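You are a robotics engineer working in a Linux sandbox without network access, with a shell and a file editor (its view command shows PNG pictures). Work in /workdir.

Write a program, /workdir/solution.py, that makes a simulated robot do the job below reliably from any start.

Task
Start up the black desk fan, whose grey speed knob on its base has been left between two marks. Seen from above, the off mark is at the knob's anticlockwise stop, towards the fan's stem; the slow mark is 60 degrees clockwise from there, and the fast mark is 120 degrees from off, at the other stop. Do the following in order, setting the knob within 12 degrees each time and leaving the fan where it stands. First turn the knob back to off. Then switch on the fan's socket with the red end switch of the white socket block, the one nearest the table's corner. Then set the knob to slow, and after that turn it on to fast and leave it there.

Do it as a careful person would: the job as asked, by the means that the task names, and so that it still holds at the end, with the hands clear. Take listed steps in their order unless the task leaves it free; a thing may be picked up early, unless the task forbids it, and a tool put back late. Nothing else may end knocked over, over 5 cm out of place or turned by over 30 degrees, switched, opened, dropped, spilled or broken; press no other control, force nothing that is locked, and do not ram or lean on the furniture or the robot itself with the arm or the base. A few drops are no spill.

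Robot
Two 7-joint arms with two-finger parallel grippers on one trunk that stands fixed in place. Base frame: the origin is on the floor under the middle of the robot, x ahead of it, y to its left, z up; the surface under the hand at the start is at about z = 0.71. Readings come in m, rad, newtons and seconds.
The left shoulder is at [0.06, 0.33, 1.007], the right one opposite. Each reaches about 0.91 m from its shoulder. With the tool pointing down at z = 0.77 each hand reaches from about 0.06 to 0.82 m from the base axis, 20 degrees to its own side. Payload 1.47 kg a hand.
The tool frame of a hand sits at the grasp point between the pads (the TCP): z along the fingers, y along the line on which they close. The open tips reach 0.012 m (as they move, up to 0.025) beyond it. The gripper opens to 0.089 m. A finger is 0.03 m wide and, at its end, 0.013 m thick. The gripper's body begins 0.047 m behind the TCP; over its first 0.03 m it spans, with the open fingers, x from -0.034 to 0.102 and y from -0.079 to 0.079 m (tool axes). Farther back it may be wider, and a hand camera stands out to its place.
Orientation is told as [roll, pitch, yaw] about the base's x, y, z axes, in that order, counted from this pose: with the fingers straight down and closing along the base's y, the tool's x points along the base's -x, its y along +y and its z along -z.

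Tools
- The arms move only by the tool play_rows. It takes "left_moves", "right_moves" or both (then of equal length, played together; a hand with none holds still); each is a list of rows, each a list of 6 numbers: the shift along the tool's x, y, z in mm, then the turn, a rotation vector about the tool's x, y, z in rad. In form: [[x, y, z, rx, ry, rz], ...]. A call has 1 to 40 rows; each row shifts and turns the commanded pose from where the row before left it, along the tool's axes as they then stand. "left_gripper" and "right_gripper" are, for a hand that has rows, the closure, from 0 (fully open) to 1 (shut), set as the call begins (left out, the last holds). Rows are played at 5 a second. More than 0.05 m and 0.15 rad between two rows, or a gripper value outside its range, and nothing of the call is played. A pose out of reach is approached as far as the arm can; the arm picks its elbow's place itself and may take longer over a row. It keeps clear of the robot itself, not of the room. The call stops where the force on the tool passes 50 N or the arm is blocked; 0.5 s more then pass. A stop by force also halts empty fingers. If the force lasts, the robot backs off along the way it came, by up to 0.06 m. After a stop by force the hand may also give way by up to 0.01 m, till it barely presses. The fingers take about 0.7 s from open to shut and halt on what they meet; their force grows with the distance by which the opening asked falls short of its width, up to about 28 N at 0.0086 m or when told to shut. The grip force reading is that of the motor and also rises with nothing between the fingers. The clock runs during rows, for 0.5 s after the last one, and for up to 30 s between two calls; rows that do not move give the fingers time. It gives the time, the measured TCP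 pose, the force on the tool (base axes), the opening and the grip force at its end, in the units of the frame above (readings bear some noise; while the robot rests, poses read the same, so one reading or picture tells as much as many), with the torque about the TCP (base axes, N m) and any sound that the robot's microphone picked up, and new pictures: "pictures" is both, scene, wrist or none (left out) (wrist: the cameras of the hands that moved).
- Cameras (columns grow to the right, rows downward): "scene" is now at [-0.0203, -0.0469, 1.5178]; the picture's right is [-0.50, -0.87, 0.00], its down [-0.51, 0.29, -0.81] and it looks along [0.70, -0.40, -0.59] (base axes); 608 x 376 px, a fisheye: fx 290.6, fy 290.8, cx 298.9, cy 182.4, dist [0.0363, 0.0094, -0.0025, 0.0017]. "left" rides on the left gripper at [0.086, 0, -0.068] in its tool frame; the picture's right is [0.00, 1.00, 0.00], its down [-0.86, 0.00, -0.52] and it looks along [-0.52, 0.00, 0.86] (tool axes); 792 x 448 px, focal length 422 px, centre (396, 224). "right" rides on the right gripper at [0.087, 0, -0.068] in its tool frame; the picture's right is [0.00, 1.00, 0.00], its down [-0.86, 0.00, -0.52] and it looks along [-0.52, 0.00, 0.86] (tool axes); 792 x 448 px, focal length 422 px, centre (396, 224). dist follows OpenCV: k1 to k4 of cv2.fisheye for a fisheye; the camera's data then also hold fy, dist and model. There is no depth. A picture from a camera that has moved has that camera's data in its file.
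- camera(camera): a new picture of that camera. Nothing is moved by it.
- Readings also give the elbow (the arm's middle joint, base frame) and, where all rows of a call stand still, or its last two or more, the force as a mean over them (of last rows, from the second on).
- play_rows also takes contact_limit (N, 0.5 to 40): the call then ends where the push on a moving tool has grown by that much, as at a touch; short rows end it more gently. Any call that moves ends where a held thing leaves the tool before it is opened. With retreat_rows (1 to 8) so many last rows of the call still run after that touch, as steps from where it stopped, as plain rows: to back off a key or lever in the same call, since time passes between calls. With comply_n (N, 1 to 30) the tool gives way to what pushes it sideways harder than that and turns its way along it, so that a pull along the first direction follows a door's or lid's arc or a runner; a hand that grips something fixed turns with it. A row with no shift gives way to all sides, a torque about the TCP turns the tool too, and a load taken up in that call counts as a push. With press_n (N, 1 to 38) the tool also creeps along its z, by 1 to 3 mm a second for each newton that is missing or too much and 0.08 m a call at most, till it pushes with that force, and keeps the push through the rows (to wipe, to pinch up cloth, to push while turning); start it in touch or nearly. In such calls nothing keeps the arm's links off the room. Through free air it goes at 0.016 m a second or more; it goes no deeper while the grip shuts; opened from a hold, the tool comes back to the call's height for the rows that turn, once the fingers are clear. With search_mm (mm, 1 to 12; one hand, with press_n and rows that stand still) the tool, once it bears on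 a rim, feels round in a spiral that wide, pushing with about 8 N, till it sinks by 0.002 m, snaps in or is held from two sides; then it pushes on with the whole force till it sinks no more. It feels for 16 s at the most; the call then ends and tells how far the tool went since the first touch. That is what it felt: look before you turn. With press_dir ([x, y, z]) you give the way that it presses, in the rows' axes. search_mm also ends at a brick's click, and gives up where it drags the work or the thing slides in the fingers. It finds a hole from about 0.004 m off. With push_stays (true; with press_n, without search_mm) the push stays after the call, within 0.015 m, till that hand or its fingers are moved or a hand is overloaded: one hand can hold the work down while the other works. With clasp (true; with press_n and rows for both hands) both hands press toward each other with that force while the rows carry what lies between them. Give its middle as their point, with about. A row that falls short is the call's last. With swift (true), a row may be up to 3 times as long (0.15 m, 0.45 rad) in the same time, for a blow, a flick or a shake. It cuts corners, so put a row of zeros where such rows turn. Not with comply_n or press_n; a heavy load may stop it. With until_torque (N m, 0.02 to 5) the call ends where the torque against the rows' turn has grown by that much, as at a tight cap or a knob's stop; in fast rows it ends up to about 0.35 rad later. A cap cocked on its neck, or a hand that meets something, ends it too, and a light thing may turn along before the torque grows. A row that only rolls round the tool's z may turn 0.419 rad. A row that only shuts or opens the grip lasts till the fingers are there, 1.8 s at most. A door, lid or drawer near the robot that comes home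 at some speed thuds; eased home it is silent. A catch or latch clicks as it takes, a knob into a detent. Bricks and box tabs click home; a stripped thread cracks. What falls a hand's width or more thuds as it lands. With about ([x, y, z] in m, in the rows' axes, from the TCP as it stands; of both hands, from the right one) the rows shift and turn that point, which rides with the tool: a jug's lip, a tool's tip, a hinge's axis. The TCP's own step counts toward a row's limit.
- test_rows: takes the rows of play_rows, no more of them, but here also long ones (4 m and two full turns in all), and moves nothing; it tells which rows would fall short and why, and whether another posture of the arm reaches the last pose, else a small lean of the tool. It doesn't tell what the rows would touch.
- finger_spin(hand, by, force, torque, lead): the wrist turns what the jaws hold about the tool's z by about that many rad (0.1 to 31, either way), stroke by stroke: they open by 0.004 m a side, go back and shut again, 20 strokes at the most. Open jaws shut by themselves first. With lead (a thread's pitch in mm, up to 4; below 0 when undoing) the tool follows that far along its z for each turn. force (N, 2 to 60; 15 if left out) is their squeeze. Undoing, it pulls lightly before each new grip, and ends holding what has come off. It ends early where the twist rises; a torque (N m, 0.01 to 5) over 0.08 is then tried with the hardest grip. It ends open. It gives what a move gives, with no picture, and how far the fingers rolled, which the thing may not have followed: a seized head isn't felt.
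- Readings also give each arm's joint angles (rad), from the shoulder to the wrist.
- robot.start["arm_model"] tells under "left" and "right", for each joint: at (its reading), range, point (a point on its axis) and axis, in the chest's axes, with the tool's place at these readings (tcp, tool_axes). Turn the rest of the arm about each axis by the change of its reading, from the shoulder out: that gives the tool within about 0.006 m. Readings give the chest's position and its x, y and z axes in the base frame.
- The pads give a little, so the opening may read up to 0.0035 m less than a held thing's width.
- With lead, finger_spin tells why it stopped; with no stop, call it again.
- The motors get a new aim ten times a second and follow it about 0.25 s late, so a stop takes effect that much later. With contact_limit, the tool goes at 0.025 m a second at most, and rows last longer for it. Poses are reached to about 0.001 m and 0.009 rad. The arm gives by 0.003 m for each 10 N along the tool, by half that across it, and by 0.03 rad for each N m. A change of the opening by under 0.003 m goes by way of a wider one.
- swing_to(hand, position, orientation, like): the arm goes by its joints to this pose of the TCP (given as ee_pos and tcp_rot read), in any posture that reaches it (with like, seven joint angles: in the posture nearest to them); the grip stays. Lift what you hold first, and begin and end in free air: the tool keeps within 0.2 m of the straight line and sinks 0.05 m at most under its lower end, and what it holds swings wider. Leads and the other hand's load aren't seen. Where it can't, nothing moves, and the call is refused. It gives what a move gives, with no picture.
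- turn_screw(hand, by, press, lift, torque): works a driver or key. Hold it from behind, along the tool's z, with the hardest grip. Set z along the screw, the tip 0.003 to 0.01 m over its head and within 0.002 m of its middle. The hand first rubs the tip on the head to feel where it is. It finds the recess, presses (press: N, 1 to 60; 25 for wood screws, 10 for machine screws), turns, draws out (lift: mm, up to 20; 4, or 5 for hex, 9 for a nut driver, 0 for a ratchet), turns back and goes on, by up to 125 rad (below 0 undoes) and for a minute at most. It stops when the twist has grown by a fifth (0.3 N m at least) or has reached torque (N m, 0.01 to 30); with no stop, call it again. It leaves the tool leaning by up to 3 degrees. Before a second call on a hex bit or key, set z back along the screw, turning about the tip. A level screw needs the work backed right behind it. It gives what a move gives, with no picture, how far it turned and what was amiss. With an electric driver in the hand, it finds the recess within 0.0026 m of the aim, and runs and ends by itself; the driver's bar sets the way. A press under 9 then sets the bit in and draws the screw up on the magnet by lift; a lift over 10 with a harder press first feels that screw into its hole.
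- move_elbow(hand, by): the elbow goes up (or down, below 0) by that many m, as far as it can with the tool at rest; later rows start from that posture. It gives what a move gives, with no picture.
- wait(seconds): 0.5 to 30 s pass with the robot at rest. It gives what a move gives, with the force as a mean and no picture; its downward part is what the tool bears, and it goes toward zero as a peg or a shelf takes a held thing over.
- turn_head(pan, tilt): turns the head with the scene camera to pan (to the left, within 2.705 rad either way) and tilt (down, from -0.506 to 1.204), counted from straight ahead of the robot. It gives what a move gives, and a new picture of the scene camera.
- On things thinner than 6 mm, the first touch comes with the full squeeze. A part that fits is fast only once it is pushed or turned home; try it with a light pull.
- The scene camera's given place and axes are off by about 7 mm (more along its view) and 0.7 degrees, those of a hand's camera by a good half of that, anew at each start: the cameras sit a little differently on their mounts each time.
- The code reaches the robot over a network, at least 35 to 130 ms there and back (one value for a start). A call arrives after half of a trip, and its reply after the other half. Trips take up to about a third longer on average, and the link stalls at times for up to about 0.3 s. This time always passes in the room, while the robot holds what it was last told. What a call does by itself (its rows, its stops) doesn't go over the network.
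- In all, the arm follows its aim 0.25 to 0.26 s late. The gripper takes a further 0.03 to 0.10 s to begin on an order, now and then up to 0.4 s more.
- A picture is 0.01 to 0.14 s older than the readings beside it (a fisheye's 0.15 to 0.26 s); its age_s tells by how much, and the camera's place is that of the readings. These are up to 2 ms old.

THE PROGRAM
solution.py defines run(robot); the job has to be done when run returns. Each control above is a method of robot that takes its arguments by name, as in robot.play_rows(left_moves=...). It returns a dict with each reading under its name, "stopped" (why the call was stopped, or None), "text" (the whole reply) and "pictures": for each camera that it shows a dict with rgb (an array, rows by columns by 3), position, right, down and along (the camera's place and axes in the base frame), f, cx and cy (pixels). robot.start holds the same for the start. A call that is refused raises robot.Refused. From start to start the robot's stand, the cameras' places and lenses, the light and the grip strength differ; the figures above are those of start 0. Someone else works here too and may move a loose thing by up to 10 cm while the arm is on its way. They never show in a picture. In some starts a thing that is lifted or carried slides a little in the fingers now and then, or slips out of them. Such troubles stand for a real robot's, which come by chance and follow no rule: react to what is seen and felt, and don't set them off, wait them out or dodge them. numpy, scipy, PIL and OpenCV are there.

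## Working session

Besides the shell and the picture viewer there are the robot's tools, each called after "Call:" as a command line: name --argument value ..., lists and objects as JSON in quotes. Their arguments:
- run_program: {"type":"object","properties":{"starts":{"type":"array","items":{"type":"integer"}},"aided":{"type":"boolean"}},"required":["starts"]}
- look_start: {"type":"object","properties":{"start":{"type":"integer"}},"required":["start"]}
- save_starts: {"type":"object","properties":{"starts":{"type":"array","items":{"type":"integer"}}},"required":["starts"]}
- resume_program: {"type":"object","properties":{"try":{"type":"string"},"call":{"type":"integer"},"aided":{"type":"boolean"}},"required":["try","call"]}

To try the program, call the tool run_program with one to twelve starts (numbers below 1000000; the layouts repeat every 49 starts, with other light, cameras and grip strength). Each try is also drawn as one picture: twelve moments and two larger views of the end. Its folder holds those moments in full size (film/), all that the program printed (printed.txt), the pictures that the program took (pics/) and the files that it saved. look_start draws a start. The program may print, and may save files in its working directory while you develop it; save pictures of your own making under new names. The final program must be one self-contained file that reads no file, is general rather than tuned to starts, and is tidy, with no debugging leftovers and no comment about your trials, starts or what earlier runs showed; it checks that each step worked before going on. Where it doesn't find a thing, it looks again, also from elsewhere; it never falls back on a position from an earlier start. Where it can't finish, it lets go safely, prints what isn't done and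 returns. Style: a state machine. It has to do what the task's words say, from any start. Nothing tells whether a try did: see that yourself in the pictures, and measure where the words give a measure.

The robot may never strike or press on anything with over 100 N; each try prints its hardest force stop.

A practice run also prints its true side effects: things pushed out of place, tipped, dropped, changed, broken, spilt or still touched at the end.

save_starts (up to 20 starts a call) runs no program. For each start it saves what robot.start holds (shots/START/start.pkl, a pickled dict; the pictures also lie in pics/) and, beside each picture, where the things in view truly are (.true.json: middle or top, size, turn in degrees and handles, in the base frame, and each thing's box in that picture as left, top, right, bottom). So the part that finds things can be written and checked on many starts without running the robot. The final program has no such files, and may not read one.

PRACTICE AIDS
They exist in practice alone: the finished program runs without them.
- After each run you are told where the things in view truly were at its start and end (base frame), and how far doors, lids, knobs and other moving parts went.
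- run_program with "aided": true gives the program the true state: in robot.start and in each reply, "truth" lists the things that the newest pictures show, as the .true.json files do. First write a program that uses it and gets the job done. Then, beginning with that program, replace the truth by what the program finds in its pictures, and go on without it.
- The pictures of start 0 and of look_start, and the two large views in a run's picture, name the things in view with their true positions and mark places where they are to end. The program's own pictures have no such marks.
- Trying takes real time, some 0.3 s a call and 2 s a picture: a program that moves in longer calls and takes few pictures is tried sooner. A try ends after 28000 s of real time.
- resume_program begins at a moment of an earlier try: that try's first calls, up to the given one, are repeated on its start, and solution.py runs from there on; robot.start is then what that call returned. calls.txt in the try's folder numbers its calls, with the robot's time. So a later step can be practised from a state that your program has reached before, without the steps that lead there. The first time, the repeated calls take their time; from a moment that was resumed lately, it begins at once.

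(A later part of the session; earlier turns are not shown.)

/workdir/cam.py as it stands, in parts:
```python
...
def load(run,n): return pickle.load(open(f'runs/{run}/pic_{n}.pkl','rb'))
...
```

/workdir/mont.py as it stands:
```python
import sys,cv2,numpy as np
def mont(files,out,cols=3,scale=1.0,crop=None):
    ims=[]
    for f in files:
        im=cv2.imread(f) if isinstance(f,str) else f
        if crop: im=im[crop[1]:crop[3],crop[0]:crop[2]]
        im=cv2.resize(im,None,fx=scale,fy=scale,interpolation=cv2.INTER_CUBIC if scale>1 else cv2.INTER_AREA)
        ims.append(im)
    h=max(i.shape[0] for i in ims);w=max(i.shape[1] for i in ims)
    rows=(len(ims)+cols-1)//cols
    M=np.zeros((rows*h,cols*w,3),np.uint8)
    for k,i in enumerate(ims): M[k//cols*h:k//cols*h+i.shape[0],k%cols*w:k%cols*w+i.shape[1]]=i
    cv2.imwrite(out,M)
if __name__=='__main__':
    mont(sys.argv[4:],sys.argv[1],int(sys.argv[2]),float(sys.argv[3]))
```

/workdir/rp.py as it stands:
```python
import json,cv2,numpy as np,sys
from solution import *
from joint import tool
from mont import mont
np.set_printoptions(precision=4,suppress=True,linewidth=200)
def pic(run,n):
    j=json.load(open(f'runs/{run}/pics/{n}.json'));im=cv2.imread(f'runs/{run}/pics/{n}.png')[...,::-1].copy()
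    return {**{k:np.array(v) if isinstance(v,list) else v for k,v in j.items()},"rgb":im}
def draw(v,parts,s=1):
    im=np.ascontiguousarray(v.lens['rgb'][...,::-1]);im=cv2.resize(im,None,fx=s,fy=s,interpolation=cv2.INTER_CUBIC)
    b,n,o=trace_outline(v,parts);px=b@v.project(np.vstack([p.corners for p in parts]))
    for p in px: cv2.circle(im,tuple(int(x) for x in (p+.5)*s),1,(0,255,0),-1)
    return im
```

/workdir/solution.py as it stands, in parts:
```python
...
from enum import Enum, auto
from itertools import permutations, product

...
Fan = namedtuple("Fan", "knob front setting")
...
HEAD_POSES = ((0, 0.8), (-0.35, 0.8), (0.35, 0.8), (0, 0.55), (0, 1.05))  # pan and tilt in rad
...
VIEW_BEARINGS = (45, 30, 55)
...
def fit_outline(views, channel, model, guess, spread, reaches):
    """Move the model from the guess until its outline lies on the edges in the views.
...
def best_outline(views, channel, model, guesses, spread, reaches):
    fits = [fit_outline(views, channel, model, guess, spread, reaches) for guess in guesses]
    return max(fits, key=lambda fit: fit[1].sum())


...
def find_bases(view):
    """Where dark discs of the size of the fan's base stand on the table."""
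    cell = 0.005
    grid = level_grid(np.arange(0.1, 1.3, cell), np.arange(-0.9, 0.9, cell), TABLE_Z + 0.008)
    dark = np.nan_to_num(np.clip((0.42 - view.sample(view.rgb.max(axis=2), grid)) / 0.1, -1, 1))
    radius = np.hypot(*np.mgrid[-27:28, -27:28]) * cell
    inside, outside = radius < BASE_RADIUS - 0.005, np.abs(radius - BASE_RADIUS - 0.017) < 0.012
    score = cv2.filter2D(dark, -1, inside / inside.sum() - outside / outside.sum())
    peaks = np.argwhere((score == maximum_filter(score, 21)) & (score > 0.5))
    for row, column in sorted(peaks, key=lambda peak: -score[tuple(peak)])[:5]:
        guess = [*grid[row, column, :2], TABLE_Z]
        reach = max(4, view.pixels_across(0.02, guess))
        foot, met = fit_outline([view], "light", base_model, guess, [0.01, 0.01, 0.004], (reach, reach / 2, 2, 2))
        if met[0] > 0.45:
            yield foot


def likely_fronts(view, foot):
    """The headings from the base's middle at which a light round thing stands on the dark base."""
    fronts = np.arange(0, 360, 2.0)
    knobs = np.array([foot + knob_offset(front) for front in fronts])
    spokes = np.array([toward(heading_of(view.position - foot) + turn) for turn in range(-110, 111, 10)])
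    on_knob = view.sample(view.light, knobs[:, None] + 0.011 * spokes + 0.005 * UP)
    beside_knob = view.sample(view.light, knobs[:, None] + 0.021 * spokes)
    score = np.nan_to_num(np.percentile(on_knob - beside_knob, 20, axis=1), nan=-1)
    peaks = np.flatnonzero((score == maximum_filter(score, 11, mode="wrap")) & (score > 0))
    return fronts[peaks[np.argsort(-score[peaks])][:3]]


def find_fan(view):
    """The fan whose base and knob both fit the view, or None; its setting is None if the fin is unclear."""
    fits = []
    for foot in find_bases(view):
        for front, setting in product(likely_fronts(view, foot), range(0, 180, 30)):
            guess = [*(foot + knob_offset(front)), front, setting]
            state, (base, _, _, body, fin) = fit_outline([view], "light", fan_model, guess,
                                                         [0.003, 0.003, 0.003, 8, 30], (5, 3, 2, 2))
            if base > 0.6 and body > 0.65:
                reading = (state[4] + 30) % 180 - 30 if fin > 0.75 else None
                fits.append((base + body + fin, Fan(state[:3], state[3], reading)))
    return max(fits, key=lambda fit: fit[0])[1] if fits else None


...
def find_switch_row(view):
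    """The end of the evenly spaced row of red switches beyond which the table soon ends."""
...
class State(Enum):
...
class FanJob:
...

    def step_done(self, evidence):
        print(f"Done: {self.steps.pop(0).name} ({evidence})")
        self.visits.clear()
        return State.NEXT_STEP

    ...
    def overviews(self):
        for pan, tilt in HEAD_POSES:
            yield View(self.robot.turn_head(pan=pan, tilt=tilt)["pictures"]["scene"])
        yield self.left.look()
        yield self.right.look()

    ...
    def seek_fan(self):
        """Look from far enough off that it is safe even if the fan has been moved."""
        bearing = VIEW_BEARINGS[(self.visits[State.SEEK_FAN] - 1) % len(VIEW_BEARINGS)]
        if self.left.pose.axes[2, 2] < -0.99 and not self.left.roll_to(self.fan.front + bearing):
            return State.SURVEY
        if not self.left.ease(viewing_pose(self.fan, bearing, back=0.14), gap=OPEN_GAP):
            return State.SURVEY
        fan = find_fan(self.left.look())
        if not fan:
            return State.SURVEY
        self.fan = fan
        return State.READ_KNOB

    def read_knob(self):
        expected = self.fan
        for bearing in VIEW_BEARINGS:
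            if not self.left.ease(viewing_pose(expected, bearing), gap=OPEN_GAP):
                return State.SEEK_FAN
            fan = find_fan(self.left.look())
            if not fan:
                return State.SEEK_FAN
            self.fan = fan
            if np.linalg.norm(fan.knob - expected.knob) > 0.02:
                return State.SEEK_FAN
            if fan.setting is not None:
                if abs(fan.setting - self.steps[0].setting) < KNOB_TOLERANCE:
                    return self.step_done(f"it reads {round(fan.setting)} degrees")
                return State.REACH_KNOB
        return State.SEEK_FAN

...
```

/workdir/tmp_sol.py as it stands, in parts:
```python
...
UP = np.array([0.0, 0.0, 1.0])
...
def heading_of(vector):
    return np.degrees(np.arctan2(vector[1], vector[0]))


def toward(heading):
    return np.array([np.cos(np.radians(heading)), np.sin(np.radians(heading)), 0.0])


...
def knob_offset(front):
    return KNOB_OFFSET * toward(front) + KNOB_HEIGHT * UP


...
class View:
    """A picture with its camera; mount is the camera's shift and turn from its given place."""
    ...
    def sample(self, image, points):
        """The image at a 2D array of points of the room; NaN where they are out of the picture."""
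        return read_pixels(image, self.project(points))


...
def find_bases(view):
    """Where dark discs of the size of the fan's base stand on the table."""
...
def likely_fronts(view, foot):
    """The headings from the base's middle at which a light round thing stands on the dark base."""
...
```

View /workdir/o_low.png

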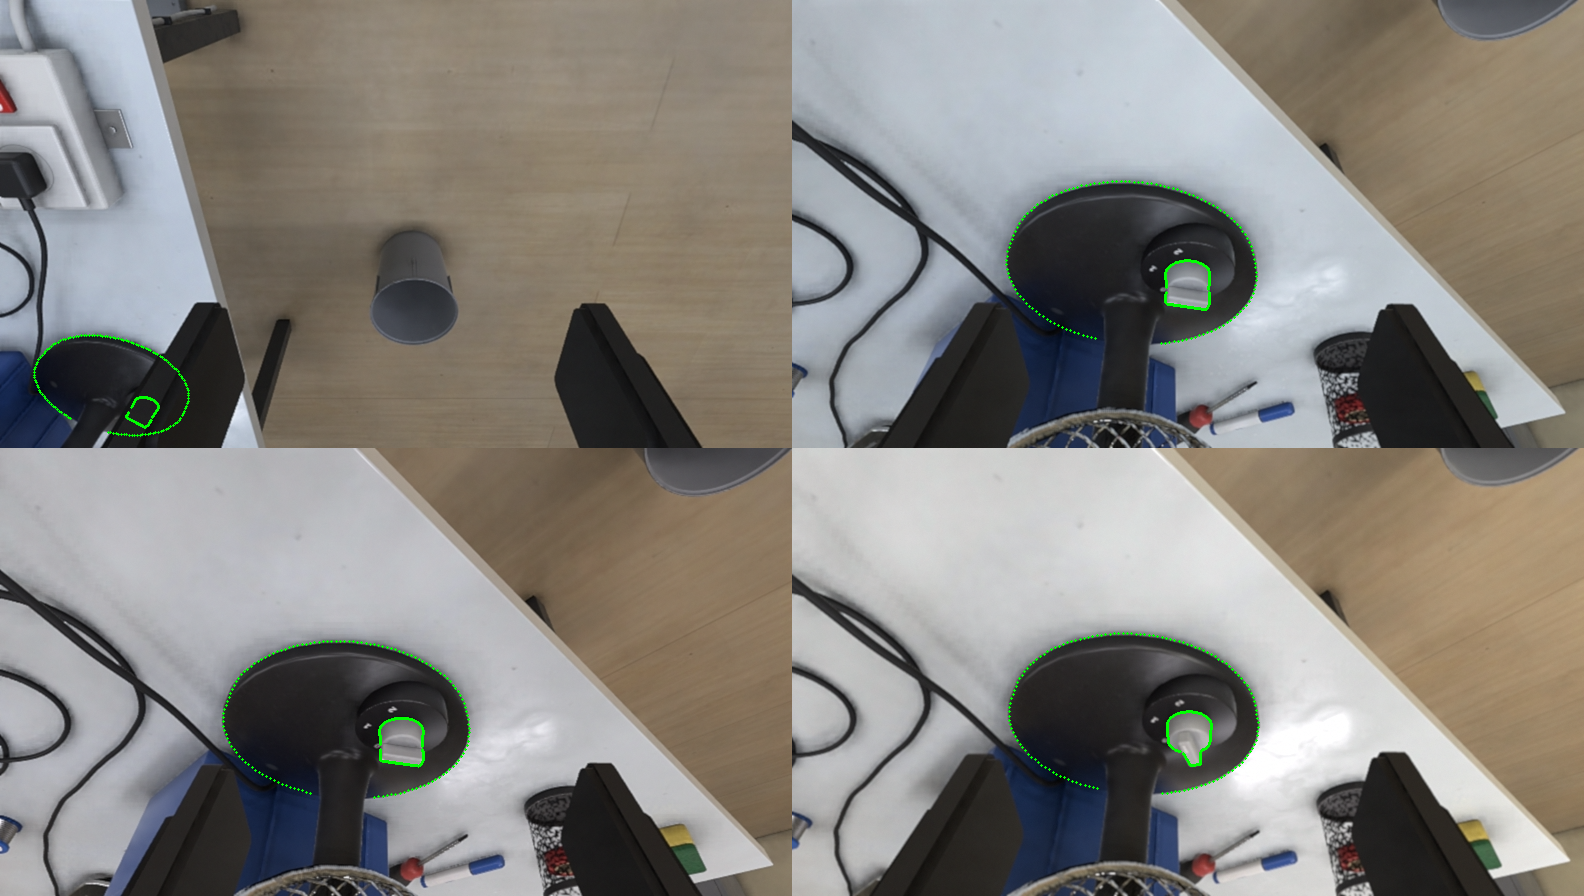

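```bash
cd /workdir && cat > t18.py <<'E'
from rp import *
import pickle,os
from multiprocessing import Pool
O=pickle.load(open('fits.pkl','rb'))
def one(o):
    R,n,k,m,F=o;view=View(pic(R,n),m);out=[]
    for foot in find_bases(view):
        fronts=np.arange(0,360,2.0);knobs=np.array([foot+knob_offset(f) for f in fronts])
        spokes=np.array([toward(heading_of(view.position-foot)+t) for t in range(-110,111,10)])
        sc=np.nan_to_num(np.percentile(view.sample(view.light,knobs[:,None]+.011*spokes+.005*UP)-view.sample(view.light,knobs[:,None]+.021*spokes),20,axis=1),nan=-1)
        true=abs(foot[0]-.78)<.08 and abs(foot[1]+.06)<.08
        out.append((true,foot[:2].round(2).tolist(),[(int(f),round(float(sc[int(f/2)]),3)) for f in likely_fronts(view,foot)]))
    return R,n,k,out
with Pool(os.cpu_count()) as P: res=P.map(one,O)
rat=[]
for R,n,k,out in res:
    if k=='scene': print(R[9:],n[:3],[o[2] for o in out if o[0]],'others',[(o[1],o[2][:1]) for o in out if not o[0]])
    else:
        for t,f,c in out:
            if t and c: rat.append((c[0][0],c[0][1],c[1][1] if len(c)>1 else 0))
rat=np.array(rat);print('hand',len(rat),'first front range',rat[:,0].min(),rat[:,0].max(),'score min',np.sort(rat[:,1])[:4],'second max',np.sort(rat[:,2])[-4:])
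E
OMP_NUM_THREADS=1 python3 t18.py
```

```text
53 003 [[(86, 0.363), (262, 0.014), (6, 0.013)]] others []
101 003 [[(86, 0.325), (10, 0.026), (330, 0.018)]] others []
102 003 [[(86, 0.285), (262, 0.036), (14, 0.015)]] others []
103 003 [[(86, 0.331), (14, 0.026), (260, 0.023)]] others [([1.17, -0.11], [(140, 0.033)])]
104 003 [[(84, 0.346), (18, 0.063), (328, 0.014)]] others []
105 003 [[(86, 0.321), (24, 0.045), (36, 0.031)]] others []
106 003 [[(84, 0.333), (260, 0.022), (14, 0.017)]] others [([1.26, -0.18], [(36, 0.111)])]
151 003 [[(84, 0.341), (332, 0.012), (262, 0.012)]] others [([1.16, -0.17], [(322, 0.104)])]
152 003 [[(86, 0.344), (12, 0.019), (262, 0.015)]] others []
152 043 [[(88, 0.446), (264, 0.015), (336, 0.013)]] others []
153 003 [[(86, 0.367), (16, 0.057), (330, 0.011)]] others []
153 044 [[(88, 0.403), (12, 0.04), (262, 0.005)]] others [([1.19, -0.23], [(18, 0.245)])]
154 003 [[(86, 0.347), (14, 0.045), (264, 0.009)]] others [([1.17, -0.18], [(26, 0.244)])]
154 045 [[(86, 0.304), (24, 0.043), (268, 0.009)]] others []
155 003 [[(86, 0.291), (24, 0.019), (260, 0.019)]] others [([1.22, -0.17], [(234, 0.079)]), ([1.12, -0.07], [(98, 0.112)])]
155 004 [[(84, 0.335), (16, 0.029), (334, 0.019)]] others []
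155 005 [[(88, 0.37), (16, 0.04), (332, 0.019)]] others [([1.22, -0.19], [(236, 0.064)])]
155 006 [[(86, 0.309), (20, 0.028), (332, 0.008)]] others [([1.2, -0.19], [(48, 0.076)]), ([1.1, -0.07], [(98, 0.134)])]
155 007 [[(88, 0.322), (64, 0.063), (14, 0.025)]] others [([1.25, -0.21], [(86, 0.1)])]
155 013 [[(84, 0.316), (260, 0.023), (14, 0.017)]] others []
155 014 [[(86, 0.34), (16, 0.031), (260, 0.015)]] others []
155 015 [[(88, 0.343), (16, 0.028), (262, 0.008)]] others [([1.22, -0.19], [(18, 0.062)])]
155 016 [[(86, 0.313), (18, 0.047), (260, 0.016)]] others [([1.2, -0.17], [(224, 0.074)])]
155 017 [[(88, 0.305), (332, 0.024), (14, 0.021)]] others [([1.25, -0.2], [(32, 0.072)])]
155 023 [[(82, 0.317), (260, 0.021), (12, 0.016)]] others [([1.23, -0.2], [(42, 0.071)])]
2011 003 [[(88, 0.347), (20, 0.109), (260, 0.007)]] others []
2012 003 [[(86, 0.34), (14, 0.026), (328, 0.013)]] others []
2013 003 [[(88, 0.398), (262, 0.022), (20, 0.021)]] others []
2014 003 [[(88, 0.32), (12, 0.021), (266, 0.019)]] others []
2015 003 [[(88, 0.412), (24, 0.048), (12, 0.046)]] others []
31416 003 [[(88, 0.392), (20, 0.101), (266, 0.012)]] others []
31417 003 [[(90, 0.352), (260, 0.026), (16, 0.019)]] others [([1.23, -0.14], [(82, 0.151)])]
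777001 003 [[(86, 0.371), (332, 0.016), (14, 0.015)]] others []
777002 003 [[(88, 0.344), (22, 0.029), (262, 0.02)]] others []
777003 003 [[(90, 0.313), (262, 0.03), (12, 0.011)]] others []
hand 187 first front range 78.0 296.0 score min [0.06  0.112 0.123 0.125] second max [0.069 0.071 0.073 0.074]
```

```bash
cd /workdir && python3 - <<'E'
s=open('solution.py').read()
def rep(a,b):
    global s
    assert s.count(a)==1,a
    s=s.replace(a,b)
rep('"""Where dark discs of the size of the fan\'s base stand on the table."""','"""Where dark discs of the size of the fan\'s base stand on the table, as far out as the arms reach."""')
rep("np.arange(0.1, 1.3, cell), np.arange(-0.9, 0.9, cell)","np.arange(0.1, 1.1, cell), np.arange(-0.9, 0.9, cell)")
rep('''    peaks = np.flatnonzero((score == maximum_filter(score, 11, mode="wrap")) & (score > 0))
    return fronts[peaks[np.argsort(-score[peaks])][:3]]
''','''    return fronts[(score == maximum_filter(score, 11, mode="wrap")) & (score > max(0.05, score.max() / 2))]
''')
rep('''        for front, setting in product(likely_fronts(view, foot), range(0, 180, 30)):
            guess = [*(foot + knob_offset(front)), front, setting]
            state, (base, _, _, body, fin) = fit_outline([view], "light", fan_model, guess,
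                                                         [0.003, 0.003, 0.003, 8, 30], (5, 3, 2, 2))
            if base > 0.6 and body > 0.65:
''','''        for front in likely_fronts(view, foot):
            guesses = [[*(foot + knob_offset(front)), front, setting] for setting in range(0, 180, 30)]
            state, (base, _, _, body, fin) = best_outline([view], "light", fan_model, guesses,
                                                          [0.003, 0.003, 0.003, 8, 30], (5, 3, 2, 2))
            if base > 0.55 and body > 0.65:
''')
rep("fits.append((base + body + fin, Fan(","fits.append((base + body, Fan(")
rep("from itertools import permutations, product","from itertools import permutations")
rep('''    def step_done(self, evidence):''','''    def afresh(self, viewpoints, search):
        """The viewpoints, beginning with another one each time that the search is repeated."""
        first = max(self.visits[search] - 1, 0) % len(viewpoints)
        return viewpoints[first:] + viewpoints[:first]

    def step_done(self, evidence):''')
rep("for pan, tilt in HEAD_POSES:","for pan, tilt in self.afresh(HEAD_POSES, State.SURVEY):")
rep("bearing = VIEW_BEARINGS[(self.visits[State.SEEK_FAN] - 1) % len(VIEW_BEARINGS)]","bearing = self.afresh(VIEW_BEARINGS, State.SEEK_FAN)[0]")
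rep("for bearing in VIEW_BEARINGS:","for bearing in self.afresh(VIEW_BEARINGS, State.SEEK_FAN):")
open('solution.py','w').write(s)
E
cat > t19.py <<'E'
from rp import *
import pickle,os,time
from multiprocessing import Pool
O=pickle.load(open('fits.pkl','rb'))
def one(o):
    R,n,k,m,F=o;t=time.process_time();f=find_fan(View(pic(R,n),m));t=time.process_time()-t
    if not f: return R,n,k,None
    return R,n,k,[((f.knob[0]-.78+.025)%.05-.025)*1000,((f.knob[1]-.0055+.025)%.05-.025)*1000,(f.knob[2]-.746)*1000,f.front-90,np.nan if f.setting is None else (f.setting+15)%30-15,f.knob[0],t]
with Pool(os.cpu_count()) as P: res=P.map(one,O)
for kind in('scene','hand'):
    A=np.array([r[3] for r in res if r[2]==kind and r[3]]);print(kind,len(A),'none',[r[:2] for r in res if r[2]==kind and not r[3]],'no setting',np.isnan(A[:,4]).sum(),'\n',np.nanmin(A,0).round(2),'\n',np.nanmax(A,0).round(2))
E
OMP_NUM_THREADS=1 python3 t19.py; cp solution.py sol_v4.py; sed -n 1,60p t4.py
```

```text
scene 35 none [] no setting 24 
 [-10.67 -12.06  -5.28  -5.68 -14.4    0.72   0.39] 
 [18.35 23.65  5.67  0.72 13.88  0.85  1.99]
hand 185 none [('013_start154', '011_left'), ('014_start155', '008_left'), ('014_start155', '018_left')] no setting 0 
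 [-7.13 -3.37 -2.58 -0.75 -3.09  0.73  0.35] 
 [1.62 1.99 4.97 0.68 2.08 0.83 0.62]
from part1 import *
import pickle,time,sys,json,glob
from devlib import truth
np.set_printoptions(precision=2,suppress=True,linewidth=200)
for s in range(49):
    st=pickle.load(open(f'shots/{s}/start.pkl','rb'))
    T=json.load(open(glob.glob(f'shots/{s}/pics/*scene.true.json')[0]));t=truth({'truth':T},'desk fan speed dial')
    r=find_fan(View(st['pictures']['scene']))
    if r is None: print(s,'none',t is not None,end=' ; ');continue
    f,met=r
    print(s,np.round((f.knob-t['pivot'])*1000).astype(int) if t else f.knob,'%.0f'%f.front,met[[0,3,4]].round(2),end=' ; ' if s%2 else '\n')
```

```bash
cd /workdir && cat > t20.py <<'E'
from rp import *
import pickle,os,glob
from devlib import truth
from multiprocessing import Pool
def one(s):
    st=pickle.load(open(f'shots/{s}/start.pkl','rb'));out=[]
    for c in ('scene','left','right'):
        v=View(st['pictures'][c]);f=find_fan(v);r=find_switch_row(v)
        fo=None if not f else abs(f.knob[0]-.78)<.09 and abs(f.knob[1]-.005)<.085 and abs(f.front-90)<14
        ro=None if not r else abs(r.end[0]-.345)<.08 and abs(r.end[1])<.075 and r.outward[1]>.99
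        out.append((s,c,fo,ro,f,r))
    return out
with Pool(os.cpu_count()) as P: res=sum(P.map(one,range(49)),[])
for c in ('scene','left','right'): print(c,'fan',Counter(str(r[2]) for r in res if r[1]==c),'row',Counter(str(r[3]) for r in res if r[1]==c))
for r in res:
    if (r[2] is not None and not r[2]) or (r[3] is not None and not r[3]): print(r)
E
OMP_NUM_THREADS=1 python3 t20.py
cat > inject3.py <<'E'


class Shaken(FanJob):
    """Development only: looks from the backup bearings."""
    def afresh(self, viewpoints, search):
        if search is State.SURVEY:
            return viewpoints
        first = 1 + len(self.steps) % 2
        return viewpoints[first:] + viewpoints[:first]

    def count_visit(self, state):
        if state in (State.SEEK_FAN, State.SURVEY) or self.left.reply["stopped"]:
            print(f"   {self.left.reply['time_s']:.0f} {state.name} stopped={self.left.reply['stopped']}")
        super().count_visit(state)


def run(robot):
    Shaken(robot).run()
E
cat sol_v4.py inject3.py > solution.py
```

```text
scene fan Counter({'True': 49}) row Counter({'True': 47, 'None': 2})
left fan Counter({'True': 39, 'None': 9, 'False': 1}) row Counter({'None': 49})
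right fan Counter({'True': 41, 'None': 8}) row Counter({'None': 45, 'True': 4})
(8, 'left', np.False_, None, Fan(knob=array([ 0.8508, -0.0023,  0.7508]), front=np.float64(73.82308251997831), setting=None), None)
```

Call:
run_program --starts '[2012,2013]' --aided true

```text
start 2012: the program ran to its end; ended at 185 s after 82 calls; force stops 0; side effects: none; picture: runs/016_start2012/film.png
truly, at the start (base frame, m): desk fan speed dial middle [0.83, 0.006, 0.757], turned to 30.0 degrees (shut 0.0, open 120.0); fourth socket switch middle [0.395, 0.0, 0.75], turned to -10.0 degrees (shut -10.0, open 10.0); glue gun plug middle [0.465, -0.18, 0.758], turned 90.0 degrees; soldering iron plug middle [0.465, -0.27, 0.758], turned 90.0 degrees; second socket switch middle [0.395, -0.18, 0.75], turned to -10.0 degrees (shut -10.0, open 10.0); first socket switch middle [0.395, -0.27, 0.75], turned to -10.0 degrees (shut -10.0, open 10.0); laptop adapter plug middle [0.465, -0.09, 0.758], turned 90.0 degrees; third socket switch middle [0.395, -0.09, 0.75], turned to -10.0 degrees (shut -10.0, open 10.0); desk fan plug middle [0.465, 0.0, 0.758], turned 90.0 degrees; desk fan cord middle [0.673, -0.08, 0.749]
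truly, at the end (base frame, m): desk fan speed dial middle [0.83, 0.006, 0.757], turned to 119.9 degrees (shut 0.0, open 120.0); fourth socket switch middle [0.393, 0.0, 0.75], turned to 10.0 degrees (shut -10.0, open 10.0); soldering iron plug middle [0.465, -0.27, 0.758], turned 90.0 degrees; first socket switch middle [0.395, -0.27, 0.75], turned to -10.0 degrees (shut -10.0, open 10.0); glue gun plug middle [0.465, -0.18, 0.758], turned 90.0 degrees; second socket switch middle [0.395, -0.18, 0.75], turned to -10.0 degrees (shut -10.0, open 10.0); laptop adapter plug middle [0.465, -0.09, 0.758], turned 90.0 degrees; third socket switch middle [0.395, -0.09, 0.75], turned to -10.0 degrees (shut -10.0, open 10.0); glue gun cord middle [0.506, -0.596, 0.717]; solder reel middle [0.65, -0.5, 0.724], turned 90.0 degrees
truly, parts that move: desk fan speed dial turns from 0 (shut) to 120 (open) degrees: 30 at the start, -0 to 119.9 on the way, 119.9 at the end; fourth socket switch turns from -10 (shut) to 10 (open) degrees: -10 at the start, -10 to 10 on the way, 10 at the end; second socket switch turns from -10 (shut) to 10 (open) degrees: -10 at the start, -10 to -10 on the way, -10 at the end; first socket switch turns from -10 (shut) to 10 (open) degrees: -10 at the start, -10 to -10 on the way, -10 at the end; third socket switch turns from -10 (shut) to 10 (open) degrees: -10 at the start, -10 to -10 on the way, -10 at the end; desk fan vanes turns from 0 (shut) to 180 (open) degrees: 0.3 at the start, 0.3 to 179550 on the way, 179550 at the end
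   0 SURVEY stopped=None
   2 SEEK_FAN stopped=None
Done: turn the knob to off (it reads 0 degrees)
Done: switch on the fan's socket (its I end is down)
Done: set the knob to slow (it reads 60 degrees)
Done: turn the knob on to fast (it reads 117 degrees)

start 2013: the program ran to its end; ended at 178 s after 79 calls; force stops 0; side effects: none; picture: runs/016_start2013/film.png
truly, at the start (base frame, m): desk fan speed dial middle [0.78, 0.006, 0.757], turned to 30.0 degrees (shut 0.0, open 120.0); fourth socket switch middle [0.345, 0.0, 0.75], turned to -10.0 degrees (shut -10.0, open 10.0); glue gun plug middle [0.415, -0.18, 0.758], turned 90.0 degrees; laptop adapter plug middle [0.415, -0.09, 0.758], turned 90.0 degrees; soldering iron plug middle [0.415, -0.27, 0.758], turned 90.0 degrees; second socket switch middle [0.345, -0.18, 0.75], turned to -10.0 degrees (shut -10.0, open 10.0); third socket switch middle [0.345, -0.09, 0.75], turned to -10.0 degrees (shut -10.0, open 10.0); desk fan plug middle [0.415, 0.0, 0.758], turned 90.0 degrees; first socket switch middle [0.345, -0.27, 0.75], turned to -10.0 degrees (shut -10.0, open 10.0); desk fan cord middle [0.623, -0.08, 0.749]; desk fan vanes middle [0.78, -0.023, 0.975], turned to 0.3 degrees (shut 0.0, open 180.0); desk fan middle [0.78, -0.065, 0.909], turned 180.0 degrees
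truly, at the end (base frame, m): desk fan speed dial middle [0.78, 0.006, 0.757], turned to 120.0 degrees (shut 0.0, open 120.0); fourth socket switch middle [0.343, 0.0, 0.75], turned to 10.0 degrees (shut -10.0, open 10.0); soldering iron plug middle [0.415, -0.27, 0.758], turned 90.0 degrees; first socket switch middle [0.345, -0.27, 0.75], turned to -10.0 degrees (shut -10.0, open 10.0); glue gun plug middle [0.415, -0.18, 0.758], turned 90.0 degrees; second socket switch middle [0.345, -0.18, 0.75], turned to -10.0 degrees (shut -10.0, open 10.0); laptop adapter plug middle [0.415, -0.09, 0.758], turned 90.0 degrees; third socket switch middle [0.345, -0.09, 0.75], turned to -10.0 degrees (shut -10.0, open 10.0); solder reel middle [0.6, -0.5, 0.724], turned 90.0 degrees; glue gun cord middle [0.456, -0.596, 0.717]
truly, parts that move: desk fan speed dial turns from 0 (shut) to 120 (open) degrees: 30 at the start, 0.6 to 120 on the way, 120 at the end; fourth socket switch turns from -10 (shut) to 10 (open) degrees: -10 at the start, -10 to 10 on the way, 10 at the end; second socket switch turns from -10 (shut) to 10 (open) degrees: -10 at the start, -10 to -10 on the way, -10 at the end; third socket switch turns from -10 (shut) to 10 (open) degrees: -10 at the start, -10 to -10 on the way, -10 at the end; first socket switch turns from -10 (shut) to 10 (open) degrees: -10 at the start, -10 to -10 on the way, -10 at the end; desk fan vanes turns from 0 (shut) to 180 (open) degrees: 0.3 at the start, 0.3 to 179296 on the way, 179296 at the end
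   0 SURVEY stopped=None
   2 SEEK_FAN stopped=None
Done: turn the knob to off (it reads 1 degrees)
Done: switch on the fan's socket (its I end is down)
Done: set the knob to slow (it reads 58 degrees)
Done: turn the knob on to fast (it reads 116 degrees)
```

```bash
cd /workdir && cp sol_v4.py solution.py && grep -c "Shaken" solution.py; awk 'length>120{print FNR": "length}' solution.py; tail -4 solution.py; md5sum solution.py
```

```text
0


def run(robot):
    FanJob(robot).run()
235bf0b3c8859eaa126b68148121cdcf  solution.py
```

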